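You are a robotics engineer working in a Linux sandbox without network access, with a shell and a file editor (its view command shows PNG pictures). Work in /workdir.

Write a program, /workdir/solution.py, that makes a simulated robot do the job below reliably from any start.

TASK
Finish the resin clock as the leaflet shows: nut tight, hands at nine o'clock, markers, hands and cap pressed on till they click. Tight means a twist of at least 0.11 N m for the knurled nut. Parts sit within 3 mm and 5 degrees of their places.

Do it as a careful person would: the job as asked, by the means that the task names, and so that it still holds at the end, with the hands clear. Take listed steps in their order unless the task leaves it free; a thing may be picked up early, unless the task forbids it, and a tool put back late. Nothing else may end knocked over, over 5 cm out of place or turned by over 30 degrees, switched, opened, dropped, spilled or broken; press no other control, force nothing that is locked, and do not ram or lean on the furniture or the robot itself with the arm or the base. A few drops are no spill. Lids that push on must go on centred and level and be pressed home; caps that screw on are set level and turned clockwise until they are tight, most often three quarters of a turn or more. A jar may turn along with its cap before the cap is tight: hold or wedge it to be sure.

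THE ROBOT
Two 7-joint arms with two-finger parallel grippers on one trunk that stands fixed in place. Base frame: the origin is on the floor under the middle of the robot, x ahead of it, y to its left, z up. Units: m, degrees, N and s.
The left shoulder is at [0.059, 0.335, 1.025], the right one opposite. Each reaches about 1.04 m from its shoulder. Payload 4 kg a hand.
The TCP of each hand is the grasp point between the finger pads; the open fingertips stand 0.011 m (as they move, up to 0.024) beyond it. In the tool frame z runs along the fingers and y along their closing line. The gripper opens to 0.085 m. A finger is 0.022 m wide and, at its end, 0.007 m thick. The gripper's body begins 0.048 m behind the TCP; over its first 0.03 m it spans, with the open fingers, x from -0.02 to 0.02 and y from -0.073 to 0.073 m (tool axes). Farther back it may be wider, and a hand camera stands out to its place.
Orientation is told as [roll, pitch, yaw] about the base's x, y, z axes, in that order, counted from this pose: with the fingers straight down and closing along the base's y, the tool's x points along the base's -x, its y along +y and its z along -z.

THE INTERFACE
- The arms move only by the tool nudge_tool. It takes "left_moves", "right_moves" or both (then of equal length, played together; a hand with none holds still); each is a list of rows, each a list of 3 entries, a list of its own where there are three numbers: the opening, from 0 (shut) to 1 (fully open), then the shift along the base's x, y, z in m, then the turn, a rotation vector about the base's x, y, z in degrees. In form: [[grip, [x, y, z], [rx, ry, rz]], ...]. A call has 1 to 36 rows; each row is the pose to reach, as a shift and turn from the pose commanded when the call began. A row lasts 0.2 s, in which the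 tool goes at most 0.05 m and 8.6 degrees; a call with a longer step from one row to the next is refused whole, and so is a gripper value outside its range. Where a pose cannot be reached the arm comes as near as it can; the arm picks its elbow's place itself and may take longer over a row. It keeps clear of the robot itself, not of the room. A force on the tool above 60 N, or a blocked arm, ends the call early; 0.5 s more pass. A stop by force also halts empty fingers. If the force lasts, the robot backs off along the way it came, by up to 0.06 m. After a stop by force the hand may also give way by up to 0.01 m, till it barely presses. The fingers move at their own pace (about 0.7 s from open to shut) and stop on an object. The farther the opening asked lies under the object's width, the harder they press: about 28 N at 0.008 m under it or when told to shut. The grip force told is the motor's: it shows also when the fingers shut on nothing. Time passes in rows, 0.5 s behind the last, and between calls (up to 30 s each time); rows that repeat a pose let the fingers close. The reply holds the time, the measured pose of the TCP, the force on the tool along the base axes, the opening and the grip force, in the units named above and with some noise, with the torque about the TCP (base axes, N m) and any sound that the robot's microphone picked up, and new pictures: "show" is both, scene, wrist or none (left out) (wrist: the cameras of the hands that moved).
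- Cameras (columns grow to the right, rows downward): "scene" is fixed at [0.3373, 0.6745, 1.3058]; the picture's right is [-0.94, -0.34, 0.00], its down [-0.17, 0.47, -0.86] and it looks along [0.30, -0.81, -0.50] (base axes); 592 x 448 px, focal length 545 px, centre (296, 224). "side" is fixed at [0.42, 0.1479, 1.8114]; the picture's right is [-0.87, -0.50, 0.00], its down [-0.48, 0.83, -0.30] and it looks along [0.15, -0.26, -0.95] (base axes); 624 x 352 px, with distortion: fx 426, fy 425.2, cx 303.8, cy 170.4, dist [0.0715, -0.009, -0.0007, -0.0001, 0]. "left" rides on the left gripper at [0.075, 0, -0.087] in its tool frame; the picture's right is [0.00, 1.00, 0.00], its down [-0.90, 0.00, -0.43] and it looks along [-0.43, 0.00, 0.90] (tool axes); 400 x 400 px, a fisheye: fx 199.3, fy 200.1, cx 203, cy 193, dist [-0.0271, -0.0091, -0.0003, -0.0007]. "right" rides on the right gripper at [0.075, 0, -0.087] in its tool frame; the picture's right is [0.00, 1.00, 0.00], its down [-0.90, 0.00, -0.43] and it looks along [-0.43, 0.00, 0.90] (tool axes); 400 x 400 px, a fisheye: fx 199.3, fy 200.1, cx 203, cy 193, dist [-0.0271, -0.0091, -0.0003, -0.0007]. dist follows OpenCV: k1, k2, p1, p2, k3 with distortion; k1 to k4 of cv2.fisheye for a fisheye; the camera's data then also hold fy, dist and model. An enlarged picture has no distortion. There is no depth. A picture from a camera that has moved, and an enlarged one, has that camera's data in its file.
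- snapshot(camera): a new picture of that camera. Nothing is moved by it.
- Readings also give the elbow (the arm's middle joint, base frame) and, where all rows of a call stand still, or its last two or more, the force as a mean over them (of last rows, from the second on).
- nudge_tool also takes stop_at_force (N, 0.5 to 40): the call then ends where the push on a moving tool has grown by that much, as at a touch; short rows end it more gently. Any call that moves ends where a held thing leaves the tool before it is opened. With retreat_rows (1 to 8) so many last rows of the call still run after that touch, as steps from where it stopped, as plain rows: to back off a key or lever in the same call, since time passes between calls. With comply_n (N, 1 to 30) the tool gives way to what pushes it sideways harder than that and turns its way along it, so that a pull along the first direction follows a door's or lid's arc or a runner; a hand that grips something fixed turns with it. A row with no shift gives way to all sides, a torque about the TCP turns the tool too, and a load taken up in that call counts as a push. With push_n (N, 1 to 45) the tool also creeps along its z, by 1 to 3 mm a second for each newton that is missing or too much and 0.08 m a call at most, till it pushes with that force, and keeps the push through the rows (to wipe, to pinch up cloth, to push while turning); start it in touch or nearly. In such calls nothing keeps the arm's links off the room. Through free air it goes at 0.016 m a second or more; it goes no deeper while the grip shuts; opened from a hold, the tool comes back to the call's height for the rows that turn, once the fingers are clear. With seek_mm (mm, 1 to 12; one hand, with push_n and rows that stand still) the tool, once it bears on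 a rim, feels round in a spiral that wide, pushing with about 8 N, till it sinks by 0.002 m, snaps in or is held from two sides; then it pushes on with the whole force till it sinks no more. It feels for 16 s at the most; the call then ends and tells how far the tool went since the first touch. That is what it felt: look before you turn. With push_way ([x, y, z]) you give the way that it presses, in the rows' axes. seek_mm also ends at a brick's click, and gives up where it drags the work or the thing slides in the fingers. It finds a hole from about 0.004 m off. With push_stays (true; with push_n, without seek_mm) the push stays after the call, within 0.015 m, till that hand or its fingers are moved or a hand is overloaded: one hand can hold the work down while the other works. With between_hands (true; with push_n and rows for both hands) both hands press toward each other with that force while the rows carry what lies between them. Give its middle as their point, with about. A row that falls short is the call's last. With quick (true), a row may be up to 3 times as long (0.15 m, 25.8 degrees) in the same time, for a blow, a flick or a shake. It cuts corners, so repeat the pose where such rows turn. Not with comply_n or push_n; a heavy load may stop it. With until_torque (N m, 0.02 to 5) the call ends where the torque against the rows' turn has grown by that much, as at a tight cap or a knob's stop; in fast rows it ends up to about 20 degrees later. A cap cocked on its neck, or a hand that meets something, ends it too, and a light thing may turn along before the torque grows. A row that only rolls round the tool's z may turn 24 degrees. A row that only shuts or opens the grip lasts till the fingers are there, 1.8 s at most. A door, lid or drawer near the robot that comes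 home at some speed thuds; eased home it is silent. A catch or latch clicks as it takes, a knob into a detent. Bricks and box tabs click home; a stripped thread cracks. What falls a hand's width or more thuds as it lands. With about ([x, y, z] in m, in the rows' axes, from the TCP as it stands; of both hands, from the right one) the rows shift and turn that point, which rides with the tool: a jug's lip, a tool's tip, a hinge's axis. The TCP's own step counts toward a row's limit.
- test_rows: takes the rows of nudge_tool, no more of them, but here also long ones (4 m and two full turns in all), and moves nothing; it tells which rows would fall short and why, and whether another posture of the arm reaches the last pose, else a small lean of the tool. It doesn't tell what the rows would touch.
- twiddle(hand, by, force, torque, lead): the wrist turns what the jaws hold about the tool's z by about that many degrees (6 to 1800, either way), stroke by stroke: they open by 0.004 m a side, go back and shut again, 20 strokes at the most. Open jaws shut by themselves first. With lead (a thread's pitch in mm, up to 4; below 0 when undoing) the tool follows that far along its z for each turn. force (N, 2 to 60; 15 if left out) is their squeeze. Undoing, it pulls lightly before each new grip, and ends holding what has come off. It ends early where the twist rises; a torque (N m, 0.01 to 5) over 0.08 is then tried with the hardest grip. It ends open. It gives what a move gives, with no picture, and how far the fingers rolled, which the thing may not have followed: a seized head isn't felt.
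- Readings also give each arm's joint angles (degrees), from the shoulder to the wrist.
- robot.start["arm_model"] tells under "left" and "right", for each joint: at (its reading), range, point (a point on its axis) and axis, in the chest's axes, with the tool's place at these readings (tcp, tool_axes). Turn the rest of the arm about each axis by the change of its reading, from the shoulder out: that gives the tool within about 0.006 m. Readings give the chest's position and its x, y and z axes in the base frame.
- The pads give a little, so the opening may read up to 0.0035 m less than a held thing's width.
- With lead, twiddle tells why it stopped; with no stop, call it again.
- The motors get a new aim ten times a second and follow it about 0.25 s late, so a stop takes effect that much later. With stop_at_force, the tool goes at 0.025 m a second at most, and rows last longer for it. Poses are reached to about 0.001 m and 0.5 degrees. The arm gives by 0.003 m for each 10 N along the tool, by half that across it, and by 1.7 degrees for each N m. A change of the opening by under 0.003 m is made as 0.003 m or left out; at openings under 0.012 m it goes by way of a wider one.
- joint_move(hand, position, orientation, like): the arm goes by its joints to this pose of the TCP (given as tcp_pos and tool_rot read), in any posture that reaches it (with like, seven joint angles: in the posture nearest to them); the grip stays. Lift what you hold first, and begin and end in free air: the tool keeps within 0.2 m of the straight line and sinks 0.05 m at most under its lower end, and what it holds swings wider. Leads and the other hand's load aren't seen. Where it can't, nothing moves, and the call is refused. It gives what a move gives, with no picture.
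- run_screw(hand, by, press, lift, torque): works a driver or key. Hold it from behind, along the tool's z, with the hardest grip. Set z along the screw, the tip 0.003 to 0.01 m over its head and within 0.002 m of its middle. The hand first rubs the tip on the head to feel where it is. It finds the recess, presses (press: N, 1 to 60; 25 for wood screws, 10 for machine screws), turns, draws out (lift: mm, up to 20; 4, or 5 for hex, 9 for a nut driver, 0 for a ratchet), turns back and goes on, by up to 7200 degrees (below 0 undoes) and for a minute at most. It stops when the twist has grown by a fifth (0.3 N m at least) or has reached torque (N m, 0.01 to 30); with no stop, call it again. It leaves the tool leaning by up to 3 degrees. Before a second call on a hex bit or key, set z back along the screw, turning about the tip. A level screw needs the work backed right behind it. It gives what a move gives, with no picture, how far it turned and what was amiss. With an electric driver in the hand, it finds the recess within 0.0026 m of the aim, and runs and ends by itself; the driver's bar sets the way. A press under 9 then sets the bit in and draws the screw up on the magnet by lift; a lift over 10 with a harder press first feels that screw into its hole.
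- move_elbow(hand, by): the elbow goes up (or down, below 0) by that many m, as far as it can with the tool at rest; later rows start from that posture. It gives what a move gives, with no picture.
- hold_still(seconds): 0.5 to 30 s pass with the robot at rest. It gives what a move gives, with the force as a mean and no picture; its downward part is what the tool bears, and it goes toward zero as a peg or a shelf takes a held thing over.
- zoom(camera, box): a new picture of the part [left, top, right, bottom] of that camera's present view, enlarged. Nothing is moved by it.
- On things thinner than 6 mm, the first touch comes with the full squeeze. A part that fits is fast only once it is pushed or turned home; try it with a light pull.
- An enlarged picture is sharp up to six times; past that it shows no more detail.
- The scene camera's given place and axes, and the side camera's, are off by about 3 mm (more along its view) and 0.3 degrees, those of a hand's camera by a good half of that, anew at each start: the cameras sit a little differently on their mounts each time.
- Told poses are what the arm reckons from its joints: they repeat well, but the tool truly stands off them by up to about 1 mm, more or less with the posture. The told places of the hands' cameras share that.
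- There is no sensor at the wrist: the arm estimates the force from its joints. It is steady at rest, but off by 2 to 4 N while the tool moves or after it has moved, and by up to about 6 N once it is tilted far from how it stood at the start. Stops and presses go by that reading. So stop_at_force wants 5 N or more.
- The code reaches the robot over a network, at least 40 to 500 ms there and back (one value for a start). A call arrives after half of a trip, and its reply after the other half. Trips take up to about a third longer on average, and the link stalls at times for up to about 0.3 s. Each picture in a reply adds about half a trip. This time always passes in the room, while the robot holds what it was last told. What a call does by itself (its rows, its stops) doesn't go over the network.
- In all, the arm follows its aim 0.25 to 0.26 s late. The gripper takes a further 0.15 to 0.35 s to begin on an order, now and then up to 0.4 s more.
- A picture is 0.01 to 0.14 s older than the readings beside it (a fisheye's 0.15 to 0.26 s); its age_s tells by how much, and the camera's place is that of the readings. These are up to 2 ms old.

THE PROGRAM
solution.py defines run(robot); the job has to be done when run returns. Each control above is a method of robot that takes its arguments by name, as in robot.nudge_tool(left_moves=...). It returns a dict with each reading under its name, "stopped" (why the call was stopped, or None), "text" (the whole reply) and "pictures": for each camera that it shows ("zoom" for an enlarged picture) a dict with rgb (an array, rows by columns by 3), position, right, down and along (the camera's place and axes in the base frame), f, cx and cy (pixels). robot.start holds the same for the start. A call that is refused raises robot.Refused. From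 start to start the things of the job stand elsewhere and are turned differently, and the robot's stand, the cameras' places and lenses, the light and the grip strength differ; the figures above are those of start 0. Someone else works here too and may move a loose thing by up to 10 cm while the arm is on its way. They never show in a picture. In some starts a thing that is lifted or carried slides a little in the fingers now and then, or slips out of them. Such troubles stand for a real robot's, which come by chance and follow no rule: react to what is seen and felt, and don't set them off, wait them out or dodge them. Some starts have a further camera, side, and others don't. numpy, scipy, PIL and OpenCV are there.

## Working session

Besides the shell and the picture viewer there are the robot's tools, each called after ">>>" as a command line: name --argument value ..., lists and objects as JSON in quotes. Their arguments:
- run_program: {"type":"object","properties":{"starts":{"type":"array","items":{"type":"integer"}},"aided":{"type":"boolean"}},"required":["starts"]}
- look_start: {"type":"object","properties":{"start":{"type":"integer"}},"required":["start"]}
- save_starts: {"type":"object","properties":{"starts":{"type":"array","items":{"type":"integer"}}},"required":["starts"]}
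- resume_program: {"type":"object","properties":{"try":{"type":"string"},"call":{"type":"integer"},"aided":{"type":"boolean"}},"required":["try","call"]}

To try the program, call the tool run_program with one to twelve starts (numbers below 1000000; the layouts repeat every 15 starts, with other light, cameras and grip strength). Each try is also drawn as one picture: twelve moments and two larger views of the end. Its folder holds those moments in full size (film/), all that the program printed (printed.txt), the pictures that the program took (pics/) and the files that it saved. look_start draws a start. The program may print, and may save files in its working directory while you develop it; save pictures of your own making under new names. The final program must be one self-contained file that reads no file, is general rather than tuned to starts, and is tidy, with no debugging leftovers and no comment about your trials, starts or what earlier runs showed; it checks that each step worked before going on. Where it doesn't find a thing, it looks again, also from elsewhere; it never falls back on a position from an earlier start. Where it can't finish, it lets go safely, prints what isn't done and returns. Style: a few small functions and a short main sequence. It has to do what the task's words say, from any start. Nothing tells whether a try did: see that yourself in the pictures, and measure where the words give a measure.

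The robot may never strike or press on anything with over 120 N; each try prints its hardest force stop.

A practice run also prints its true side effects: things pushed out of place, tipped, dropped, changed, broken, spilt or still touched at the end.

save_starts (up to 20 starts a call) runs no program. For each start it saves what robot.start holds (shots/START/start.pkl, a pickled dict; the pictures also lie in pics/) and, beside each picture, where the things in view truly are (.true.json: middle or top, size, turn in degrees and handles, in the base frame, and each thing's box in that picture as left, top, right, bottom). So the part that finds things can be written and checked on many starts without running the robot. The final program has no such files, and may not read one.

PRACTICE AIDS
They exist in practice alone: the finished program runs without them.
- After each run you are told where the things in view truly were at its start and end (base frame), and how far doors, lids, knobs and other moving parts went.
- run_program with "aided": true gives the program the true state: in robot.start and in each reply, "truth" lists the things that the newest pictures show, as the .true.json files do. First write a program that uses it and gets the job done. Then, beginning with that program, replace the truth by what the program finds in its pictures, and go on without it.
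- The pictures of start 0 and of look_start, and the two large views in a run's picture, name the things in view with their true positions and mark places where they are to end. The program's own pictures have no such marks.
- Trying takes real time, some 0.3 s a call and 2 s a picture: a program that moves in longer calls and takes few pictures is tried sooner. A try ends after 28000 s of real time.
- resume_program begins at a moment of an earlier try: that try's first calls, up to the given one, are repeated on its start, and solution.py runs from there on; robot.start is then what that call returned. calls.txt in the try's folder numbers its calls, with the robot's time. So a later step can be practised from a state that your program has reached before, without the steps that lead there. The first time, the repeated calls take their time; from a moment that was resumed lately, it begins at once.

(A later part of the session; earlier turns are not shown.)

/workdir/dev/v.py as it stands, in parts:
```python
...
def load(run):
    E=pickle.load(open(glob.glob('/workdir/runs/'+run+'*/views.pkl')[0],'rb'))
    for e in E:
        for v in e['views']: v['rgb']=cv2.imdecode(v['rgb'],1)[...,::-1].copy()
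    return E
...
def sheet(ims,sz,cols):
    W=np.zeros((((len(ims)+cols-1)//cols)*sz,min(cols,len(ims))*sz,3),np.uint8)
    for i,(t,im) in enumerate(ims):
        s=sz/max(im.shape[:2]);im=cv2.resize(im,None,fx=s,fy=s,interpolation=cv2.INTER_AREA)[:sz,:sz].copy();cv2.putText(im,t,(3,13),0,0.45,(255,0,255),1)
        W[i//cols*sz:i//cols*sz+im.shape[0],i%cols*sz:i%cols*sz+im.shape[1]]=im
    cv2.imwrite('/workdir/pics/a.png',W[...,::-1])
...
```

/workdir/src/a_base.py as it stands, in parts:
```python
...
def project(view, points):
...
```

```bash
cd /workdir && cat src/e_plan.py src/f_skills.py
```

```text
# ---------------------------------------------------------------- choosing a grasp

# width: of the part between the pads; merit: a bonus in mm of clearance
Grasp = namedtuple('Grasp', 'pos rot width opening merit')
# How far the lowest corner of the pads, their toe, should stand above each part's seating face
TOE_RISE = {'brass marker': -2.5 * MM, 'white marker': -2.5 * MM, 'centre disc': -3 * MM, 'washer': -3.5 * MM}
TOE_GAP = 1.2 * MM
DRAG = 20 * MM


def pad_pose(point, rot, along, width):
    """The TCP that puts the pads' end edge, `along` from the toe, at the point."""
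    return point - rot @ [along - HALF_PAD, 0, tip_length(width)]


def clearance(grasp, points):
    """The gap between the points and the hand, over the whole closing stroke."""
    inner, outer, tip = np.array([grasp.width / 2, grasp.opening / 2, tip_length(grasp.width)]) / MM
    boxes = np.array([[(-11, inner, -48), (11, outer + 7, tip)], [(-11, inner, -48), (11, outer + 16, tip - 17)],
                      [(-20, inner, -85), (20, outer + 40, tip - 35)], [(-20, 0, -85), (20, 73, -48)],
                      [(-54, 0, -170), (98, 50, -85)]])[:, :, None] * MM
    local = (points - grasp.pos) @ grasp.rot
    local[:, 1] = abs(local[:, 1])
    gaps = np.maximum(boxes[:, 0] - local, local - boxes[:, 1])
    return (np.linalg.norm(np.maximum(gaps, 0), axis=2) + np.minimum(gaps.max(2), 0)).min(initial=1)


def best_grasp(bench, arm, part, grasps):
    """The reachable grasp with the most room, or None."""
    points = bench.obstacles(part.middle, ground_under(bench, part), part)
    if part.shape.blade:
        points = np.vstack([points, part.skin()[distance(part.skin(), part.pos) > part.radius + MM]])
    best, best_score = None, -np.inf
    for grasp in sorted(grasps, key=lambda grasp: -grasp.merit):
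        if grasp.merit + 4 > best_score and arm.reaches(grasp.pos, grasp.rot):
            gap = clearance(grasp, points)
            if gap > 1.2 * MM and min(gap / MM, 4) + grasp.merit > best_score:
                best, best_score = grasp, min(gap / MM, 4) + grasp.merit
    return best


def ground_under(bench, part):
    """The height of what the part rests on."""
    top = max(part.pos[2], part.skin()[:, 2].min()) if part.upright else part.skin()[:, 2].min()
    levels = list(bench.levels(part.middle).values())
    return max((level for level in levels if level < top + 4 * MM), default=min(levels))


def rim_grasp(part, facing, lean, rise):
    """Takes an upright part by its rim, with the toe `rise` above its seating face."""
    slope = max(np.sin(np.radians(abs(lean))), 0.01)
    along = np.clip(min(1.8 * MM, part.height / 4 - min(rise, 0)) / slope, 3 * MM, HALF_PAD)
    rot, width = attitude(facing, lean), 2 * part.radius
    return Grasp(pad_pose(part.pos + UP * (rise + along * slope), rot, along, width), rot, width, width + 10 * MM, 0)


def upright_grasps(bench, arm, part, seat, way):
    """Grasps with which the arm can also set the part on its seat, its blade pointing that way if it has one."""
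    rise = max(TOE_RISE.get(part.kind, MM), ground_under(bench, part) + min(TOE_GAP, part.height / 5) - part.pos[2])
    for lean, aside in product(range(15, 46, 3), range(-135, 136, 5)):
        facing = arm.outward(part.pos) + aside
        last_facing = facing + way - bearing(part.rot[:, 0]) if part.shape.blade else arm.outward(seat)
        if part.upright and arm.reaches(seat + UP * 70 * MM, attitude(last_facing, lean)):
            askew = abs(wrap(2 * (facing - bearing(part.rot[:, 0])))) / 2 if part.shape.blade else aside / 4
            yield rim_grasp(part, facing, lean, rise)._replace(merit=-0.1 * lean - 0.05 * abs(askew))


def pin_grasps(arm, part):
    """Grasps of a lying or upturned marker by its pin, which leave its head free."""
    width = 2 * part.shape.cylinders[1][0] * MM
    if abs(part.axis[2]) < 0.2:
        for side, opening in product((1, -1), (width + 10 * MM, width + 6.5 * MM)):
            rot = attitude(bearing(part.axis * side), 0)
            edge = part.pos - part.axis * 2 * MM - UP * 5.5 * MM
            yield Grasp(pad_pose(edge, rot, HALF_PAD * (1 + side), width), rot, width, opening, side + opening / MM / 4)
    elif part.axis[2] < -0.9:
        for lean, aside in product((0, 5, 10, 15), range(-120, 121, 15)):
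            rot = attitude(arm.outward(part.pos) + aside, lean)
            edge = part.pos + UP * (1.5 * MM + part.radius * np.tan(np.radians(lean)))
            yield Grasp(pad_pose(edge, rot, HALF_PAD, width), rot, width, width + 10 * MM, -0.2 * lean - 0.01 * abs(aside))


def rough_grasps(bench, part):
    """Any grasp that will do to move the part; those square to its axis are preferred."""
    toe, skin = ground_under(bench, part) + TOE_GAP, part.skin() - part.middle
    for aside, lean, along, room in product(range(0, 360, 10), (0, 10, 20, 30, 40), (4, 7, 11, 15, 18), (8, 4)):
        rot = attitude(bearing(part.axis) + aside, lean)
        low, high = (skin @ rot[:, 1]).min(), (skin @ rot[:, 1]).max()
        edge = at_height(part.middle + rot[:, 1] * (low + high) / 2, toe + along * MM * rot[2, 0])
        if edge[2] < max(part.middle[2] - 2.5 * MM, toe + 0.5 * MM):
            askew = min(abs(wrap(aside)), abs(wrap(aside - 180)) + 10, abs(wrap(2 * aside + 180)) / 2 + 15)
            merit = room / 8 - 0.06 * askew - 0.02 * lean - 0.1 * abs(along - 11)
            yield Grasp(pad_pose(edge, rot, along * MM, high - low), rot, high - low, high - low + room * MM, merit)


def room_ahead(bench, part, way):
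    """How freely the part would lie after being dragged that way, which must not lead off its level."""
    floor, skin = ground_under(bench, part), part.skin()[::3]
    points = bench.obstacles(part.middle, floor, part)
    points = points[distance(points, part.middle) < 0.06]
    gaps = [distance(skin[:, None] + heading(way) * step * DRAG, points).min(initial=0.02) for step in (0.3, 0.6, 1)]
    return sum(gaps) - abs(bench.height(part.middle + heading(way) * 2 * DRAG) - floor)


def clear_spot(bench, arm, near):
    """A free place on the board that the arm reaches with its fingers straight down."""
    spots = level_grid(at_height(bench.dial, bench.dial[2] - DIAL), 0.42, 10 * MM).reshape(-1, 3)
    ring = spots[:, None] + arc(3, 0, 2 * np.pi) * 30 * MM
    flat = np.ptp(bench.height(np.concatenate([ring, (ring + spots[:, None]) / 2], 1)), axis=1) < MM
    spots = spots[flat & (abs(bench.height(spots) - spots[:, 2]) < MM)]
    taken = np.vstack([bench.dial, *(part.skin()[::4] for part in bench.loose + bench.fitted + bench.stands)])
    room = np.minimum(distance(spots[:, None], taken).min(1), 40 * MM)
    lean = np.array([arm.least_lean(spot + UP * 40 * MM, 0) for spot in spots])
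    return spots[np.argmax(room / MM - 3 * lean - 20 * distance(spots, near))]

# ---------------------------------------------------------------- handling

def check_grip(arm, width):
    if not -3.5 * MM < arm.width - width < 2 * MM:
        raise Setback('the fingers hold %.0f mm instead of %.0f' % (arm.width / MM, width / MM))


def take(arm, part, grasp, any_width=False):
    """From just above the grasp, goes down on the part and shuts the fingers."""
    arm.move(grasp.pos - grasp.rot[:, 2] * 22 * MM, grasp.rot)
    arm.feel(grasp.pos, 8)
    short = (grasp.pos - arm.pos) @ grasp.rot[:, 2]
    if short > 2.5 * MM:
        arm.move(arm.pos - grasp.rot[:, 2] * 22 * MM)
        raise Setback('the fingers met something on their way to the %s' % part.kind)
    arm.grip(0)
    arm.held = part
    if abs(arm.load.axis[1]) < 0.3:
        squared = swing(arm.load.axis, arm.load.axis * [1, 0, 1])
        arm.load = arm.load.moved((arm.load.middle * [1, 0, 1]) - squared @ arm.load.middle, squared)
    check_grip(arm, max(arm.width, 4 * MM) if any_width else grasp.width)


def close_look(arm, part, rot):
    """A picture of the part from just short of it, with the fingers already turned for the grasp."""
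    arm.travel(part.middle - rot @ [5 * MM, 0, 58 * MM], rot)
    skin = part.skin()
    return arm.look(skin.mean(0), np.linalg.norm(skin - skin.mean(0), axis=1).max() * 0.8 + 15 * MM)


def pick(bench, arm, part, grasp, any_width=False):
    """Makes sure that the part is still there, takes it and lifts it."""
    bench.use(arm).opening = grasp.opening
    bench.loose.remove(part)
    bench.last_seen = part.pos
    spin = 0.01 if abs(part.axis[2]) > 0.9 and not part.shape.blade else 5
    found = relocate(part, [close_look(arm, part, grasp.rot)], 7 * MM, (3, 3, 0.2, 0.01, 0.01, spin))
    if not found:
        raise Setback('the %s has moved' % part.kind)
    change = found.rot @ part.rot.T
    take(arm, found, grasp._replace(pos=found.pos + change @ (grasp.pos - part.pos), rot=change @ grasp.rot), any_width)
    if part.upright and part.pos[2] > ground_under(bench, part) + STAND / 2 and 'marker' not in part.kind:
        bench.stands.append(found)
    lift(bench, arm)


def lift(bench, arm):
    """Lifts the held part clear of its neighbours, then up and inwards, away from the table's edges."""
    skin = arm.held.skin()
    around = bench.obstacles(arm.held.middle, skin[:, 2].min())
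    around = around[distance(around[:, None], skin[::8]).min(1) < 45 * MM]
    arm.move(arm.pos + UP * (around[:, 2].max(initial=skin[:, 2].min()) - skin[:, 2].min() + 8 * MM))
    inwards = heading(bearing(bench.dial - arm.pos)) * np.clip(distance(arm.pos, bench.dial) - 0.15, 0, 0.08)
    arm.move(at_height(arm.pos + inwards, max(arm.cruise, arm.pos[2])))


def put_down(bench, arm, tipped=False):
    """Sets the held part on a free spot with its axis pointing away from the arm; tipped, it falls onto its face."""
    spot = clear_spot(bench, arm, arm.pos)
    lean = 52 if tipped else min(angle(arm.rot[:, 2], -UP), 45)
    poses = [attitude(arm.outward(spot) + aside, lean) for aside in range(-120, 121, 10)]
    poses = [rot for rot in poses if arm.reaches(spot + UP * 30 * MM, rot)] or poses[12:13]
    rot = min(poses, key=lambda rot: abs(wrap(bearing(rot @ arm.load.axis) - arm.outward(spot))))
    part = arm.load.moved(np.zeros(3), rot)
    lowest = min(part.skin()[:, 2].min(), -pad_pose(np.zeros(3), rot, 0, arm.width)[2])
    pos = at_height(spot - part.middle, spot[2] - lowest)
    arm.travel(pos + UP * 12 * MM, rot)
    arm.feel(pos - UP * MM, 6)
    arm.release()
    arm.rise()
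    bench.last_seen = spot
    inspect(bench, spot, part.shape.colour == 'red')


def lean_for(arm, seat):
    return arm.least_lean(seat + UP * 70 * MM, 15)


def hand_over(bench, giver, seat):
    """Passes a part that is held sideways or upside down to the other hand, which takes it from its top."""
    taker, across, width = bench.other(giver), np.array([0, -giver.side, 0]), giver.width
    lying = abs(giver.load.axis[2]) < 0.5
    axis = unit(across + UP) if lying else across
    meeting = bench.on_dial(-0.07, 0, 0.06 if lying else 0.1)
    uppermost = [0, 0, -1] if lying else [1, 0, 0]
    rot = Rotation.align_vectors([axis, UP], [giver.load.axis, uppermost], [np.inf, 1])[0].as_matrix()
    giver.travel(meeting - rot @ giver.load.pos, rot)
    check_grip(giver, width)

    frame = swing(UP, axis)
    grasp = rim_grasp(Part(giver.load.kind, np.zeros(3), np.eye(3)), 0, lean_for(taker, seat), MM)
    rot, taker.opening = frame @ grasp.rot, grasp.opening
    taker.travel(meeting - rot[:, 2] * 0.15, rot)
    taker.move(giver.held.middle - rot @ [5 * MM, 0, 58 * MM], rot)
    part = relocate(giver.held, [taker.look(giver.held.middle, 28 * MM)], 7 * MM, (3, 3, 0.5, 2, 2, 0.01), frame)
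    if not part:
        raise Setback('the %s is not in the fingers' % giver.load.kind)
    take(taker, part, grasp._replace(pos=part.pos + frame @ grasp.pos, rot=rot))
    giver.release()
    giver.move(giver.pos - giver.rot[:, 2] * 0.06)
    giver.park()
    check_grip(taker, grasp.width)
    return taker


def fetch(bench, kind, seat_for, way=0):
    """Gets a part of this kind into a hand, ready to be set upright on that arm's seat. Returns the arm."""
    for _ in range(4):
        choices = [(arm, part) for part in find(bench, kind) for arm in bench.arms]
        choices = [choice for choice in choices if bench.over_dial(choice[1])] or choices
        choices.sort(key=lambda choice: distance(choice[0].shoulder, choice[1].pos))
        for arm, part in choices:
            grasp = best_grasp(bench, arm, part, upright_grasps(bench, arm, part, seat_for(arm), way))
            if grasp:
                pick(bench, arm, part, grasp)
                return arm
        for arm, part in choices if 'marker' in kind else ():
            grasp = best_grasp(bench, arm, part, pin_grasps(arm, part))
            if grasp:
                pick(bench, arm, part, grasp)
                return hand_over(bench, arm, seat_for(bench.other(arm)))
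        rearrange(bench, choices)
    raise Setback('the %s could not be brought into a pose to be taken' % kind)


def rearrange(bench, choices):
    """Moves one of the parts out of a tight spot, or tips it onto its face."""
    for arm, part in choices:
        grasp = best_grasp(bench, arm, part, rough_grasps(bench, part))
        if grasp:
            pick(bench, arm, part, grasp, any_width=True)
            return put_down(bench, arm, 'marker' not in part.kind and arm.load.axis[0] > 0.7)
    part, way = max(product({part for _, part in choices}, range(0, 360, 15)), key=lambda drag: room_ahead(bench, *drag))
    drag(bench, part, way)


def drag(bench, part, way):
    """Rolls or slides the part a little way along under a fingertip."""
    arm = bench.arm_for(part.pos)
    bench.loose.remove(part)
    bench.last_seen = part.middle
    top = at_height(part.middle, part.skin()[:, 2].max())
    facing = min(way, way + 180, key=lambda facing: abs(wrap(facing - arm.outward(top))))
    lean = arm.least_lean(top + heading(way) * DRAG, 0)
    rot = turn(np.cross(heading(arm.outward(top)), UP), lean) @ attitude(facing, 0)
    arm.opening = 0
    arm.travel(pad_pose(top + UP * 10 * MM, rot, HALF_PAD, 0), rot)
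    arm.feel(arm.pos - UP * 13 * MM, 5)
    arm.glide(arm.pos + heading(way) * DRAG, rot, 2 * MM, push_n=4, push_way=[0, 0, -1])
    arm.rise()
    look_around(bench)


# ---------------------------------------------------------------- fitting

def upright_pose(arm, pos, way):
    """The tool pose that stands the held part upright at `pos`, its blade pointing that way if it has one."""
    lean = np.degrees(np.arctan2(arm.load.axis[0], -arm.load.axis[2]))
    facing = way - bearing(attitude(0, lean) @ arm.load.rot[:, 0]) if arm.load.shape.blade else arm.outward(pos)
    return pos - attitude(facing, lean) @ arm.load.pos, attitude(facing, lean)


def gauge(arm, spot):
    """Touches the held part on the dial, which shows how high it sits in the fingers."""
    part = arm.held
    foot = part.pos + UP * part.shape.cylinders[-1][1] * MM
    arm.move(arm.pos + at_height(spot, foot[2]) - foot)
    arm.feel(arm.pos + UP * (spot[2] - foot[2] - 3 * MM), 6)
    arm.push(6)
    error = spot[2] - arm.held.pos[2] - part.shape.cylinders[-1][1] * MM
    if abs(error) > 7 * MM:
        raise Setback('the %s has slid too far in the fingers' % part.kind)
    arm.held = arm.held.moved(UP * error, np.eye(3))
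    arm.move(arm.pos + UP * 4 * MM)


def measure_load(arm, view):
    """Corrects the pose of the held part from a picture of the fingers."""
    part = arm.load.moved(view['tcp'], view['rot'])
    frame = turn(UP, arm.twist(view['tcp'], view['rot']))
    found = relocate(part, [view], 4 * MM, (2, 0.5, 0.3, 0.01, 2, 5 if part.shape.blade else 0.01), frame)
    if found:
        arm.load = found.moved(-view['tcp'] @ view['rot'], view['rot'].T)


def measure_seat(shape, view, expected):
    pos = search(shape, [view], expected, np.eye(3), 5 * MM, 0.7 * MM)[1]
    match, pos, _ = refine(shape, [view], pos, np.eye(3), (3, 3, 0.1, 0.01, 0.01, 0.01))
    return pos if match > LEAST_MATCH else expected


def mate(arm, seat, way, mouth, entered, pitch):
    """Lowers the held part over the seat, trying round about until it sinks from `mouth` to below `entered`."""
    spots = np.vstack([np.zeros(3), arc(1, 0, 2 * np.pi) * pitch, arc(2, 0, 2 * np.pi) * 2 * pitch])
    width = arm.width
    for spot in spots:
        pos, rot = upright_pose(arm, seat + spot + UP * (mouth + 3 * MM), way)
        arm.move(at_height(arm.pos, max(pos[2], arm.pos[2])))
        arm.move(pos, rot)
        arm.feel(pos + UP * (entered - mouth - 9 * MM), 6)
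        arm.push(8)
        check_grip(arm, width)
        if arm.held.pos[2] < seat[2] + entered:
            return at_height(arm.held.pos, seat[2])
    raise Setback('the %s does not go on' % arm.load.kind)


def press(arm, top, opening, force=0):
    """Touches the point with the toes of the pads and presses on it; returns the height at which they rest."""
    rot = attitude(arm.outward(top), arm.least_lean(top + UP * 40 * MM, 12))
    pos = pad_pose(top, rot, 0, opening)
    if distance(arm.pos, pos) > 30 * MM or angle(arm.rot[:, 0], rot[:, 0]) > 30:
        arm.travel(pos + UP * 25 * MM, rot)
    else:
        arm.move(at_height(arm.pos, pos[2] + 22 * MM))
    arm.grip(opening)
    arm.move(pos + UP * 14 * MM, rot)
    arm.feel(pos - UP * 6 * MM, 6)
    if force:
        arm.feel(arm.pos + arm.downward(force) * (force / 2 + 6) * MM, force)
    arm.push(8)
    height = top[2] + arm.pos[2] - pos[2]
    arm.move(arm.pos + UP * 25 * MM)
    return height


def press_home(arm, kind, top, opening):
    """Presses until the part has clicked and stands at its final height."""
    for force in (26, 33, 40):
        excess = press(arm, top, opening, force) - top[2]
        if excess < -3 * MM:
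            raise Setback('the %s is not on its seat' % kind)
        if excess < 1.8 * MM and (arm.clicked or force == 40):
            return
    raise Setback('the %s stands %.0f mm too high' % (kind, excess / MM))
```

```bash
cd /workdir && cat src/g_run.py dev/debug.py dev/s.py dev/v.py dev/idt.py dev/sub.py
```

```text
# ---------------------------------------------------------------- the steps of the leaflet

# Height of each part's seating face above the dial once it is fitted
STACK = {'centre disc': 0, 'washer': 5 * MM, 'nut': 7 * MM, 'hour hand': 15.5 * MM, 'minute hand': 23 * MM, 'cap': 30 * MM}
POINTING = {'hour hand': 9, 'minute hand': 12}
SHAFT_TOP = SHAFT[-1][2] * MM
PIN = 8 * MM
NUT_TORQUE = 0.21


def next_hour(bench, kind, arm):
    """The free hole of this marker's kind that suits this arm better than the other."""
    free = [hour for hour in HOLES if (hour % 3 == 0) == (kind == 'brass marker')
            and all(distance(part.pos, bench.hole(hour)) > 10 * MM for part in bench.fitted)]
    return min(free, key=lambda hour: distance(bench.hole(hour), arm.shoulder) ** 8
               - distance(bench.hole(hour), bench.other(arm).shoulder) ** 8)


def set_marker(bench, kind):
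    arm = fetch(bench, kind, lambda arm: bench.hole(next_hour(bench, kind, arm)))
    hour = next_hour(bench, kind, arm)
    hole = bench.hole(hour)
    hover = hole - heading(arm.outward(hole)) * 22 * MM + UP * 23 * MM
    arm.travel(*upright_pose(arm, hover, 0))
    view = arm.look((hole + arm.held.middle) / 2, 32 * MM)
    hole = measure_seat(Shape([], [(0, 0, *HOLES[hour][2:])]), view, hole)
    gauge(arm, hole + unit(bench.dial - hole) * 14 * MM)
    measure_load(arm, view)
    arm.clicked = False
    hole = mate(arm, hole, 0, PIN, PIN - 1.3 * MM, 2.2 * MM)
    arm.push(12)
    marker = Part(kind, hole, np.eye(3))
    arm.release()
    bench.last_seen = hole
    if lean_for(arm, hole) > 32:
        arm = bench.use(bench.other(arm))
        arm.clicked = bench.other(arm).clicked
    press_home(arm, kind, hole + UP * marker.height, 0)
    bench.fitted.append(marker)


def stack_shape(bench):
    """The shaft with the last part that was put on it."""
    below = [(part.radius / MM, STACK[part.kind] / MM, (STACK[part.kind] + part.height) / MM, 0.5)
             for part in bench.fitted if part.kind in STACK][-1:]
    level = below[0][2] if below else 0
    return Shape(below + [(radius, max(bottom, level), top, blunt) for radius, bottom, top, blunt in SHAFT if top > level + 1])


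def pointing(bench, kind):
    return bearing(bench.hole(POINTING.get(kind, 12)) - bench.dial)


def thread_on(bench, arm):
    """Lowers the held part over the shaft and keeps hold of it. Returns the part as it is to end."""
    kind = arm.load.kind
    way = pointing(bench, kind)
    if kind == 'cap':
        spot = (bench.hole(4) + bench.hole(5)) / 4 + bench.dial / 2
        arm.travel(*upright_pose(arm, spot + UP * 15 * MM, way))
        gauge(arm, spot)
    pos, rot = upright_pose(arm, bench.dial + UP * (SHAFT_TOP + 9 * MM), way)
    arm.travel(pos + turn(UP, arm.twist(pos, rot)) @ [-24 * MM, 26 * MM, 0], rot)
    shaft = measure_seat(stack_shape(bench), arm.look(bench.dial + UP * 15 * MM, 30 * MM), bench.dial)
    measure_load(arm, arm.look(arm.held.skin().mean(0), 50 * MM if kind in POINTING else 30 * MM))
    arm.clicked = False
    entered = SHAFT_TOP - 1.5 * MM if kind == 'cap' else min(STACK[kind] + 11 * MM, SHAFT_TOP - 6 * MM)
    shaft = mate(arm, shaft, way, SHAFT_TOP + (0 if kind == 'cap' else 4 * MM), entered, 1.5 * MM)
    bench.last_seen = shaft
    return Part(kind, shaft + UP * STACK[kind], turn(UP, way))


def fetch_for_shaft(bench, kind):
    return fetch(bench, kind, lambda arm: bench.dial, pointing(bench, kind))


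def lay_on(bench, kind):
    arm = fetch_for_shaft(bench, kind)
    part = thread_on(bench, arm)
    arm.release()
    excess = press(arm, part.pos + UP * part.height, 12 * MM) - part.pos[2] - part.height
    if abs(excess) > 1.5 * MM:
        raise Setback('the %s stands %.0f mm off its seat' % (kind, excess / MM))
    bench.fitted.append(part)


def start_nut(bench):
    """Sets the nut on the thread. It only takes hold with one face down; with the other it slides through."""
    arm = fetch_for_shaft(bench, 'nut')
    for _ in range(3):
        nut = thread_on(bench, arm)
        if arm.held.pos[2] > nut.pos[2] + 3 * MM:
            arm.release()
            arm.rise()
            return nut
        arm.rise()
        arm.load = arm.load.flipped()
        arm = hand_over(bench, arm, bench.dial)
    raise Setback('the nut does not take hold of the thread')


def screw_on(bench, kind):
    nut = start_nut(bench)
    arm = bench.arm_for(nut.pos)
    lean = arm.least_lean(nut.pos + UP * 20 * MM, 0)
    rot = attitude(arm.outward(nut.pos), lean)
    arm.opening = 32 * MM
    started = relocate(nut.moved(UP * 6 * MM, np.eye(3)), [close_look(arm, nut.moved(UP * 20 * MM, np.eye(3)), rot)],
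                       4 * MM, (2, 2, 0.3, 0.01, 0.01, 0.01))
    if not started:
        raise Setback('the nut is not on the thread')
    stops = 0
    for rise in (7, 4.5, 4, 4, 4, 4, 4, 4):
        arm.move(pad_pose(at_height(started.pos, nut.pos[2] + (2 if stops else rise) * MM), rot, HALF_PAD, 20 * MM), rot)
        reply = arm.call(arm.robot.twiddle, hand=arm.name, by=120 if stops else 900, force=15, torque=NUT_TORQUE, lead=1.25)
        arm.opening = arm.width
        stops += 'rose' in reply['text']
        if stops == 3:
            break
    excess = press(arm, at_height(started.pos, nut.pos[2] + nut.height), 12 * MM) - nut.pos[2] - nut.height
    if not stops or abs(excess) > 1.5 * MM:
        raise Unfinished('the nut is not tight')
    bench.fitted.append(nut)
    follow_dial(bench)


def press_on(bench, kind):
    arm = fetch_for_shaft(bench, kind)
    part = thread_on(bench, arm)
    arm.push(14)
    arm.release()
    press_home(arm, kind, part.pos + UP * part.height, 0 if kind == 'cap' else 8 * MM)
    if kind in POINTING:
        set_time(bench, arm, part)
    bench.fitted.append(part)


def set_time(bench, arm, hand):
    """Checks where the fitted hand points and turns it by its hub if it is off."""
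    for _ in range(4):
        arm.opening = FULL_OPENING
        view = arm.look_from([0, 0, 0.2], hand.skin().mean(0), 0.08)
        found = relocate(hand, [view], 3 * MM, (2, 2, 0.1, 0.01, 0.01, 5))
        error = found and wrap(bearing(found.rot[:, 0]) - bearing(hand.rot[:, 0]))
        if found and abs(error) < 2:
            return
        grasp = found and best_grasp(bench, arm, found, upright_grasps(bench, arm, found, hand.pos, bearing(hand.rot[:, 0])))
        if grasp:
            arm.opening = grasp.opening
            close_look(arm, found, grasp.rot)
            take(arm, found, grasp)
            arm.move(found.pos + turn(UP, -error) @ (arm.pos - found.pos), turn(UP, -error) @ arm.rot)
            arm.release()
    raise Unfinished('the %s could not be set to %d' % (hand.kind, POINTING[hand.kind]))


LEAFLET = [('brass marker', set_marker), ('white marker', set_marker), ('centre disc', lay_on), ('washer', lay_on),
           ('nut', screw_on), ('hour hand', press_on), ('minute hand', press_on), ('cap', press_on)]


def free_hands(bench):
    """Puts down whatever is still held and lifts both hands clear."""
    for arm in bench.arms:
        if arm.load is not None:
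            bench.last_seen = arm.held.pos
            if arm.width > 2 * MM and bench.other(arm).load is None:
                arm.rise()
                put_down(bench, bench.use(arm))
            else:
                arm.release()
        arm.rise()


def persevere(bench, kind, step):
    """Repeats a step after setbacks."""
    for attempt in range(8):
        try:
            free_hands(bench)
            if attempt:
                look_around(bench)
            return step(bench, kind)
        except (Setback, bench.robot.Refused) as trouble:
            print('%s: %s; trying again' % (kind, trouble))
    raise Unfinished('the %s could not be fitted' % kind)


def run(robot):
    bench = Bench(robot)
    try:
        survey(bench)
        for kind, step in LEAFLET:
            for _ in range(KIT[kind]):
                persevere(bench, kind, step)
        print('The clock is finished.')
    except (Unfinished, Setback, robot.Refused) as trouble:
        print('Stopped: %s. Not fitted: %s.' % (trouble, ', '.join(kind for kind in KIT if bench.count(kind) < KIT[kind])))
        free_hands(bench)
    for arm in bench.arms:
        arm.park()

# ======== debug layer
import pickle,re,traceback,time as _time
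np.set_printoptions(suppress=True,linewidth=200,precision=1,floatmode='fixed')
DBG=dict(t=0,truth=[],views=[],n=0,ids=[],states={})
def log(*a):
    with open('log.txt','a') as f: print('%d/%.0f'%(DBG['n'],DBG['t']),*a,file=f)
class Spy:
    def __init__(s,r): s.r=r;s.start=dict(r.start);s.Refused=r.Refused
    def __getattr__(s,k):
        f=getattr(s.r,k)
        def g(**kw):
            o=f(**kw);DBG['n']+=1;DBG['t']=o.get('t',DBG['t'])
            if o.get('pictures'):
                DBG['truth']=o.get('truth') or []
                for p in o['pictures'].values(): p['truth']=DBG['truth'];p['n']=DBG['n']
            ex=[l for l in o['text'].split('\n') if not re.match(r'(t:|left_|right_|chest|truth|(left|right) joints allow|stops so far)',l) and 'changed by as much' not in l and l.strip()]
            if ex and k!='zoom': log('    ~',k,' | '.join(ex)[:230])
            return o
        return g
def desc(p): return 'None' if p is None else '%s %s%s m%.2f'%(p.kind,p.pos*1000,'U' if p.axis[2]>.9 else 'D' if p.axis[2]<-.9 else 'L%.0f/%.0f'%(bearing(p.axis),90-angle(p.axis,UP)),p.match)+(' yaw%.1f'%bearing(p.rot[:,0]) if p.shape.blade else '')
def bbox_centre(p):
    if p.kind=='hour hand': return p.pos+p.rot@[0.0225,0,0.0035]
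    return p.pos+p.axis*(p.height+p.shape.cylinders[-1][1]*MM)/2
def vs_truth(p,views,place=None):
    T=[t for v in views for t in v.get('truth',[])];c=place if p is None else bbox_centre(p)
    T=[t for t in T if np.linalg.norm(t['centre']-c)<0.025]
    if not T: return 'truth:none'
    t=min(T,key=lambda t:np.linalg.norm(t['centre']-c));e=(c-t['centre'])*1000
    bad=p is None or t['name'].split()[-1]!=p.kind.split()[-1] or t['name'][0]!=p.kind[0] and 'marker' in p.kind or np.linalg.norm(e)>3.5 or ('marker' in p.kind and abs(t['tilt']-angle(p.axis,UP))>20)
    return 'truth:%s err%s tilt%s%s'%(t['name'] if bad else '',e,t['tilt'],' BAD' if bad else '')
def keep(tag,views,**more):
    DBG['views'].append(dict(tag=tag,n=DBG['n'],views=[{k:v for k,v in w.items() if isinstance(k,str) and k!='tones'} for w in views],**{k:(v.kind,v.pos,v.rot) if isinstance(v,Part) else v for k,v in more.items()}))
def hook(name):
    def deco(h):
        f=globals()[name];globals()[name]=lambda *a,**k:h(f,*a,**k)
    return deco
@hook('identify')
def _(f,views,place,kinds,levels):
    p=f(views,place,kinds,levels);log('identify',place[:2]*1000,desc(p),vs_truth(p,views,place));keep('id',views,part=p,place=place,kinds=kinds,levels=levels);return p
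@hook('relocate')
def _(f,part,views,span,leeway,frame=np.eye(3)):
    p=f(part,views,span,leeway,frame);log('  relocate',desc(p),'shift',p and (p.pos-part.pos)*1000,'turn %.1f'%(angle(p.axis,part.axis) if p else 0),vs_truth(p,views,part.middle));keep('re',views,part=p,prior=part,span=span,leeway=leeway,frame=frame);return p
@hook('measure_seat')
def _(f,shape,view,expected):
    p=f(shape,view,expected);log('  seat',p*1000,'shift',(p-expected)*1000,'m%.2f'%refine(shape,[view],p,np.eye(3),(3,3,.1,.01,.01,.01),(0.7,))[0]);keep('seat',[view],shape=tuple(shape),pos=p,prior=expected);return p
@hook('take_stock')
def _(f,bench,views,least,dial_too):
    log('take_stock',least,'missing',bench.missing())
    def gen():
        for v in views: keep('tile',[v]);yield v
    f(bench,gen(),least,dial_too);log('stock done; missing',bench.missing())
@hook('survey')
def _(f,bench):
    f(bench);log('dial',bench.dial*1000,'yaw %.1f'%bearing(bench.axes[:,0]),'board',bench.board[0]*1000,'racks',[(r[0]-bench.dial)[:2]*1000 for r in bench.racks],'mount',[a.mount_error*1000 for a in bench.arms])
@hook('pick')
def _(f,bench,arm,part,grasp,any_width=False):
    log('pick',arm.name,desc(part),'twist %.0f lean %.0f open %.0f'%(arm.twist(grasp.pos,grasp.rot)-arm.outward(grasp.pos),angle(grasp.rot[:,2],-UP),grasp.opening*1000),'rough' if any_width else '');f(bench,arm,part,grasp,any_width)
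@hook('take')
def _(f,arm,part,grasp,any_width=False):
    try: f(arm,part,grasp,any_width)
    finally: log('  take',arm.name,'off',(arm.pos-grasp.pos)@grasp.rot*1000,'w%.1f'%(arm.width*1000),'F',np.array(arm.reading[arm.name+'_contact_force']))
@hook('gauge')
def _(f,arm,spot):
    a=arm.load.pos;f(arm,spot);log('  gauge',arm.rot@(arm.load.pos-a)*1000)
@hook('mate')
def _(f,arm,seat,*a):
    n=DBG['n']
    try: r=f(arm,seat,*a)
    finally: log('  mate tries %.0f at'%((DBG['n']-n)/4),(arm.held.pos-seat)*1000,'lean %.0f'%angle(arm.rot[:,2],-UP))
    return r
@hook('press')
def _(f,arm,top,opening,force=0):
    h=f(arm,top,opening,force);log('  press',force,'excess %.1f'%((h-top[2])*1000),'clicked' if arm.clicked else '');return h
@hook('put_down')
def _(f,bench,arm,tip=False):
    log('put_down',arm.name,'tip',tip);f(bench,arm,tip)
@hook('persevere')
def _(f,bench,kind,step):
    P=lambda L:[(p.kind,p.pos,p.rot) for p in L]
    DBG['states'][DBG['n']]=dict(dial=bench.dial.copy(),axes=bench.axes,board=bench.board,racks=bench.racks,stands=P(bench.stands),loose=P(bench.loose),fitted=P(bench.fitted),arms=[(a.mount_error,np.median(a.camera_offsets,axis=0),a.cruise,a.opening) for a in bench.arms])
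    pickle.dump(DBG['states'],open('states.pkl','wb'))
    log('== step',kind,bench.count(kind)+1);f(bench,kind,step)
def restore(robot,run,n):
    if not robot.start.get('pictures'): robot.start['pictures']={h:robot.snapshot(camera=h)['pictures'][h] for h in('left','right')}
    S=pickle.load(open('/workdir/runs/%s/states.pkl'%run,'rb'))[n];b=Bench(robot);DBG['n']+=n
    for k in('dial','axes','board','racks'): setattr(b,k,S[k])
    for k in('stands','loose','fitted'): setattr(b,k,[Part(*p) for p in S[k]])
    for a,s in zip(b.arms,S['arms']): a.mount_error,a.camera_offsets,a.cruise,a.opening=s[0],[s[1]]*9,s[2],s[3]
    return b
def carry_on(b,steps=99):
    todo=[(kind,step) for kind,step in LEAFLET for _ in range(KIT[kind]-b.count(kind))]
    for kind,step in todo[:steps]: persevere(b,kind,step)
def print(*a,**k):
    import builtins
    if 'file' not in k: log('!!',*a)
    else: builtins.print(*a,**k)
_run=run
def run(robot):
    t0=_time.time()
    try: (globals().get('experiment') or _run)(Spy(robot))
    except Exception: log('CRASH',traceback.format_exc())
    finally:
        log('real %.0f s, cpu %.0f'%(_time.time()-t0,_time.process_time()))
        for e in DBG['views']:
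            for v in e['views']: v['rgb']=cv2.imencode('.jpg',v['rgb'][...,::-1],[1,96])[1]
        pickle.dump(DBG['views'],open('views.pkl','wb'))
@hook('hand_over')
def _(f,bench,giver,seat):
    log('hand_over from',giver.name,'load axis',giver.load.axis);return f(bench,giver,seat)
@hook('drag')
def _(f,bench,part,way):
    log('drag',desc(part),'way',way);f(bench,part,way)
def resume(robot):
    if not robot.start.get('pictures'): robot.start['pictures']={h:robot.snapshot(camera=h)['pictures'][h] for h in('left','right')}
    return Arm(robot,'left'),Arm(robot,'right')
@hook('follow_dial')
def _(f,bench):
    f(bench);log('dial now',bench.dial*1000,'yaw %.1f'%bearing(bench.axes[:,0]))
"""python3 dev/s.py RUNPREFIX : short summary of each try's log"""
import sys,glob,re
for d in sorted(glob.glob('/workdir/runs/'+sys.argv[1]+'*')):
    try: T=open(d+'/log.txt').read()
    except Exception: print(d,'no log');continue
    L=[l for l in T.split('\n') if re.match(r'\d+/\d+ ',l)]
    steps=[l for l in L if '== step' in l]
    print('##',d.split('/')[-1],'steps',len(steps),'handovers',sum('hand_over' in l for l in L),'last',steps[-1] if steps else '',[l for l in L if ' real ' in l])
    for l in L:
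        if '!!' in l or 'BAD' in l and 'truth:none' not in l or 'force' in l and '60' in l and '~' in l: print('  ',l[:190])
    if 'CRASH' in T: print('\n'.join(x for x in T[T.index('CRASH'):].split('\n') if x.strip() and '^^' not in x)[-420:])
"""python3 dev/v.py RUN size cols n1 n2 ... : draws the kept views (with fitted outlines) of those call numbers -> pics/a.png"""
import sys,pickle,glob,numpy as np,cv2
exec(''.join(open(f).read() for f in sorted(glob.glob('/workdir/src/*.py'))))
def load(run):
    E=pickle.load(open(glob.glob('/workdir/runs/'+run+'*/views.pkl')[0],'rb'))
    for e in E:
        for v in e['views']: v['rgb']=cv2.imdecode(v['rgb'],1)[...,::-1].copy()
    return E
def draw(v,shape=None,pos=None,rot=None,col=(0,255,0),im=None):
    im=v['rgb'].copy() if im is None else im
    if shape is not None:
        for p in project(v,outline(shape,pos,rot,v['position'])[0]): cv2.circle(im,(int(round(p[0])),int(round(p[1]))),1,col,-1)
    return im
def sheet(ims,sz,cols):
    W=np.zeros((((len(ims)+cols-1)//cols)*sz,min(cols,len(ims))*sz,3),np.uint8)
    for i,(t,im) in enumerate(ims):
        s=sz/max(im.shape[:2]);im=cv2.resize(im,None,fx=s,fy=s,interpolation=cv2.INTER_AREA)[:sz,:sz].copy();cv2.putText(im,t,(3,13),0,0.45,(255,0,255),1)
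        W[i//cols*sz:i//cols*sz+im.shape[0],i%cols*sz:i%cols*sz+im.shape[1]]=im
    cv2.imwrite('/workdir/pics/a.png',W[...,::-1])
if __name__=='__main__':
    ims=[];sz,cols=int(sys.argv[1]),int(sys.argv[2])
    for a in sys.argv[3:]:
        if '_' in a: E=load(a);continue
        lo,hi=map(int,(a.split('-')*2)[:2])
        for e in E:
            if lo<=e['n']<=hi:
                for v in e['views']:
                    if e['tag']=='seat': im=draw(v,Shape(*e['shape']),e['pos'],np.eye(3))
                    elif e.get('part'): im=draw(v,SHAPES[e['part'][0]],*e['part'][1:])
                    elif e.get('prior'): im=draw(v,SHAPES[e['prior'][0]],*e['prior'][1:],(255,0,0))
                    else: im=draw(v)
                    ims.append(('%s %d'%(e['tag'],e['n']),im))
    sheet(ims,sz,cols)
"""offline identification test on kept views: python3 dev/idt.py RUN..."""
import sys,time;A=sys.argv[1:];sys.argv=['x']
exec(open('/workdir/dev/v.py').read().split("if __name__")[0])
D=open('/workdir/dev/debug.py').read();exec(D[D.index('def desc'):D.index('def keep')])
np.set_printoptions(suppress=True,linewidth=200,precision=1,floatmode='fixed')
import multiprocessing as mp
def one(run):
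    out=[]
    for e in load(run):
        if e['tag']!='id': continue
        kinds=e['kinds'] if 'hour hand' in e['kinds'] or 'minute hand' in e['kinds'] else [k for k in KIT if 'hand' not in k]
        t=time.time();p=identify(e['views'],e['place'],kinds,e['levels']);s=vs_truth(p,e['views'],e['place'])
        out.append((run,e['n'],desc(p),s,p.match if p else 0,p.kind if p else '',time.time()-t))
    return out
runs=[d.split('/')[-1] for a in A for d in sorted(glob.glob('/workdir/runs/'+a+'*'))]
with mp.Pool(2) as P: R=sum(P.map(one,runs,1),[])
for r in R:
    if 'BAD' in r[3] or r[4]<0.6: print(*r[:4])
for k in KIT: print(k,np.round(np.percentile([r[4] for r in R if r[5]==k and 'BAD' not in r[3]] or [0],[0,10,50])*100))
print(len(R),'time',np.mean([r[6] for r in R]))
def sub(f,a,b,n=1):
    f='/workdir/'+f;s=open(f).read();assert s.count(a)>=1,(f,a);open(f,'w').write(s.replace(a,b) if n==0 else s.replace(a,b,n))
def fn(f,name,new):
    """replace a top-level function"""
    import re
    f='/workdir/'+f;s=open(f).read();m=re.search(r'^def %s\(.*?(?=^\S|\Z)'%name,s,re.S|re.M) ;assert m,name
    a=m.start();m2=re.search(r'\n\n\n|\Z',s[a:]);b=a+m2.start()
    open(f,'w').write(s[:a]+new.strip('\n')+(s[b:] if s[b:].strip() else '\n'))
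```

```bash
cd /workdir && cat /tmp/cap.py; ls runs; cat dev/e.py; cat dev/lay.py; free -m; nproc
```

```text
import sys;sys.argv=['x']
exec(open('/workdir/dev/v.py').read().split("if __name__")[0])
D=open('/workdir/dev/debug.py').read();exec(D[D.index('def desc'):D.index('def keep')])
np.set_printoptions(suppress=True,linewidth=200,precision=1,floatmode='fixed')
cases=[]
for r in('025_start4','025_start8','025_start12','022_start7','022_start0','022_start9','019_start1'):
    cases+=[(r,e) for e in load(r) if e['tag']=='id' and e['part'] and e['part'][0]=='cap']
print(len(cases))
ims=[]
for r,e in cases:
    views=e['views'];R=[]
    for kind in('cap','brass marker','nut'):
        shape=SHAPES[kind]
        found = [(*search(shape, views, pos, rot, 9*MM + shape.cylinders[0][0] * MM / 3, MM), rot) for pos, rot in guesses(kind,e['place'],e['levels'])]
        for s, pos, rot in sorted(found, key=lambda hit: -hit[0])[:4]:
            spin = 8 if shape.blade or abs(rot[2, 2]) < 0.5 else 0.01
            m, pos, rot = refine(shape, views, pos, rot, (3, 3, .7, 1, 1, spin))
            ms=[refine(shape,[v],pos,rot,(.3,.3,.01,.01,.01,.01),(0.8,0.7))[0] for v in views]
            R.append(Part(kind,pos,rot,np.prod([s]+ms)**(1/3)))
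    R.sort(key=lambda p:-p.match);b=R[0]
    alt=[p for p in R if p.kind!=b.kind or angle(p.axis,b.axis)>30][0]
    print(r[-7:],e['n'],desc(b),'| alt',desc(alt))
    v=views[0];c=project(v,b.middle).astype(int).clip(70,330);ims.append(('%s %d'%(r[-2:],e['n']),draw(v,b.shape,b.pos,b.rot)[c[1]-70:c[1]+70,c[0]-70:c[0]+70]))
sheet(ims[:40],200,8)
002_start1
003_start0
004_start0
005_start0
005_start3
006_start0
007_start0
008_start0
009_start0
009_start4
009_start8
009_start9
010_start1
011_start105
012_start106
012_start107
012_start108
012_start110
012_start111
012_start112
012_start114
012_start115
012_start116
012_start118
013_start1
014_start1
015_start1
016_start1
017_start14
017_start6
018_start14
019_start1
020_start1
021_start6
022_start0
022_start1
022_start3
022_start6
022_start7
022_start9
023_start9
024_start9
025_start0
025_start1
025_start11
025_start12
025_start14
025_start2
025_start3
025_start4
025_start5
025_start6
025_start8
025_start9
def experiment(robot):
    L,R=resume(robot);H=L;H.opening=0
    def tr():
        keep('x',[H.look(H.pos+H.rot[:,2]*0.018,0.025)])
        log('w%.1f'%(H.width*1000),H.pos*1000,[((np.array(t['centre'])-H.pos)@H.rot*1000,t['tilt'],t['yaw']) for t in DBG['truth'] if np.linalg.norm(t['centre']-H.pos)<0.15 and t['name'][0]=='w'][:3])
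    tr()
    for k in range(5):
        s=H.glide(H.pos+UP*0.018,H.rot,0.04);tr()
        if s: break
import json,glob,sys
for s in map(int,sys.argv[1:]):
    th={}
    for f in glob.glob(f'/workdir/shots/{s}/pics/*.true.json'):
        for t in json.load(open(f))['things']: th[(t['name'],tuple(t['centre']))]=t
    if not th: print(s,'none');continue
    yc=[k[1][1] for k in th if k[0]=='centre disc'][0]-0.21
    print(s,'yc %.2f'%yc,' '.join('%s(%d,%d,%d %s%s)'%(k[0][0],k[1][0]*1000,round((k[1][1]-yc)*1000),k[1][2]*1000-740,'U' if t['tilt']<20 else 'D' if t['tilt']>160 else 'L',int(t['yaw']) if 20<=t['tilt']<=160 else '') for k,t in sorted(th.items()) if k[0] in('brass marker','white marker','knurled nut')))
               total        used        free      shared  buff/cache   available
Mem:            3984         347        3510          13         350        3636
Swap:              0           0           0
2
```

```bash
cd /workdir && for d in runs/022* runs/025*; do echo "## $d"; grep -E "identify.*(cap|nut)" $d/log.txt | head -6 | cut -c1-150; done
```

```text
## runs/022_start0
129/236 identify [769.3 278.6] nut [768.5 276.0 749.9]L84/1 m0.64 truth: err[-0.1  0.0 -0.1] tilt90
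138/256 identify [ 840.8 -288.5] cap [ 842.2 -289.0  752.4]U m0.75 truth:none
142/263 identify [ 769.4 -350.5] minute hand [ 769.2 -351.0  760.1]U m0.70 yaw-89.7 truth:none
662/1305 identify [769.4 230.4] nut [767.7 223.6 751.9]U m0.61 truth: err[-0.3  0.6 -0.1] tilt180
## runs/022_start1
105/160 identify [759.7 211.9] nut [764.5 212.9 751.6]U m0.66 truth: err[-0.5  0.9 -0.4] tilt0
138/210 identify [ 847.5 -307.1] cap [ 848.8 -307.5  752.9]U m0.87 truth:none
146/221 identify [ 769.4 -350.2] minute hand [ 769.9 -350.6  760.9]U m0.68 yaw-90.1 truth:none
## runs/022_start3
129/201 identify [791.1 445.4] nut [788.7 443.6 740.0]U m0.60 truth: err[-0.3  0.6 -0.0] tilt180
138/218 identify [ 868.2 -252.3] cap [ 869.4 -251.6  752.0]U m0.84 truth:none
142/224 identify [ 769.2 -200.3] minute hand [ 769.5 -201.4  760.3]U m0.72 yaw-90.0 truth:none
## runs/022_start6
109/159 identify [755.8 196.4] nut [757.9 195.4 752.2]U m0.68 truth: err[ 0.8 -0.6  0.2] tilt0
138/199 identify [ 853.3 -366.6] cap [ 853.4 -365.6  754.8]U m0.80 truth:none
142/204 identify [ 771.5 -400.6] minute hand [ 770.8 -401.5  761.3]U m0.56 yaw-89.7 truth:none
## runs/022_start7
129/190 identify [780.9 212.0] nut [780.1 214.6 751.7]U m0.61 truth: err[ 0.1  0.6 -0.3] tilt0
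138/206 identify [ 862.3 -381.0] cap [ 863.0 -380.4  752.3]U m0.79 truth:none
142/212 identify [ 770.8 -402.0] minute hand [ 770.3 -402.9  760.4]U m0.70 yaw-90.3 truth:none
## runs/022_start9
109/161 identify [788.4 290.3] washer [784.3 294.3 759.6]U m0.33 truth:knurled nut err[0.2 1.2 4.6] tilt0 BAD
138/204 identify [ 863.7 -271.7] cap [ 863.9 -271.9  752.9]U m0.62 truth:none
146/215 identify [ 769.3 -302.7] minute hand [ 769.6 -302.6  760.6]U m0.70 yaw-89.9 truth:none
## runs/025_start0
## runs/025_start1
105/176 identify [758.8 211.7] nut [764.4 212.9 751.6]U m0.76 truth: err[-0.6  0.9 -0.4] tilt0
## runs/025_start11
## runs/025_start12
129/270 identify [686.1 356.8] nut [685.9 361.2 739.4]U m0.76 truth: err[-0.1  0.1 -0.6] tilt0
138/289 identify [ 855.0 -272.5] cap [ 855.8 -272.8  752.5]U m0.86 truth:none
142/296 identify [ 769.8 -300.5] minute hand [ 769.5 -301.3  759.7]U m0.74 yaw-89.7 truth:none
262/503 identify [ 650.1 -219.5] cap [ 646.8 -223.3  760.8]L10/1 m0.68 truth:brass marker err[ 4.5 -2.3 -1.2] tilt92 BAD
## runs/025_start14
## runs/025_start2
## runs/025_start3
## runs/025_start4
117/218 identify [780.0 264.1] nut [784.8 265.3 752.4]U m0.71 truth: err[-0.2  0.2  0.4] tilt0
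138/350 identify [ 885.0 -287.2] cap [ 878.7 -285.9  745.4]L-2/-2 m0.63 truth:none
142/359 identify [ 769.4 -300.9] minute hand [ 769.4 -301.2  759.7]U m0.75 yaw-89.9 truth:none
849/1864 identify [ 899.8 -280.8] cap [ 900.2 -280.8  740.6]U m0.83 truth:none
955/2022 identify [ 719.5 -239.3] cap [ 719.7 -235.1  757.0]L-85/-0 m0.69 truth:none
959/2026 identify [ 720.2 -240.8] cap [ 720.1 -243.2  757.3]L92/-0 m0.70 truth:none
## runs/025_start5
## runs/025_start6
## runs/025_start8
113/264 identify [779.4 243.2] nut [784.6 241.9 751.5]U m0.74 truth: err[-0.4  0.9 -0.5] tilt0
138/320 identify [ 885.4 -295.2] cap [ 878.8 -293.2  746.8]L-1/-2 m0.60 truth:none
142/331 identify [ 769.5 -351.8] minute hand [ 769.5 -352.6  760.9]U m0.74 yaw-90.2 truth:none
773/1807 identify [ 884.3 -303.7] cap [ 879.3 -302.9  746.6]L-0/-1 m0.65 truth:none
784/1832 identify [ 898.3 -307.1] cap [ 897.6 -310.7  746.2]L84/0 m0.73 truth:none
801/1869 identify [ 770.0 -290.2] cap [ 770.2 -286.8  757.9]L-86/-0 m0.70 truth:none
## runs/025_start9
```

```bash
cd /workdir && cat > /tmp/c2.py <<'EOF'
import sys;sys.argv=['x']
exec(open('/workdir/dev/v.py').read().split("if __name__")[0])
ims=[]
for r,n in(('022_start0',138),('022_start1',138),('022_start3',138),('022_start6',138),('022_start7',138),('022_start9',138),('025_start12',138),('025_start4',138),('025_start8',138),('025_start4',849)):
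    for e in load(r):
        if e['tag']=='id' and e['n']==n:
            for v in e['views']:
                c=project(v,e['part'][1]+e['part'][2][:,2]*0.005).astype(int).clip(90,310)
                ims.append((r[-7:]+' %d'%n,v['rgb'][c[1]-90:c[1]+90,c[0]-90:c[0]+90]))
sheet(ims,250,6)
EOF
python3 /tmp/c2.py; ls shots; ls runs/012_start107
```

```text
0
1
10
11
12
13
14
2
3
4
5
6
7
8
9
calls.txt
film
film.png
out.pkl
pics
printed.txt
solution.py
```

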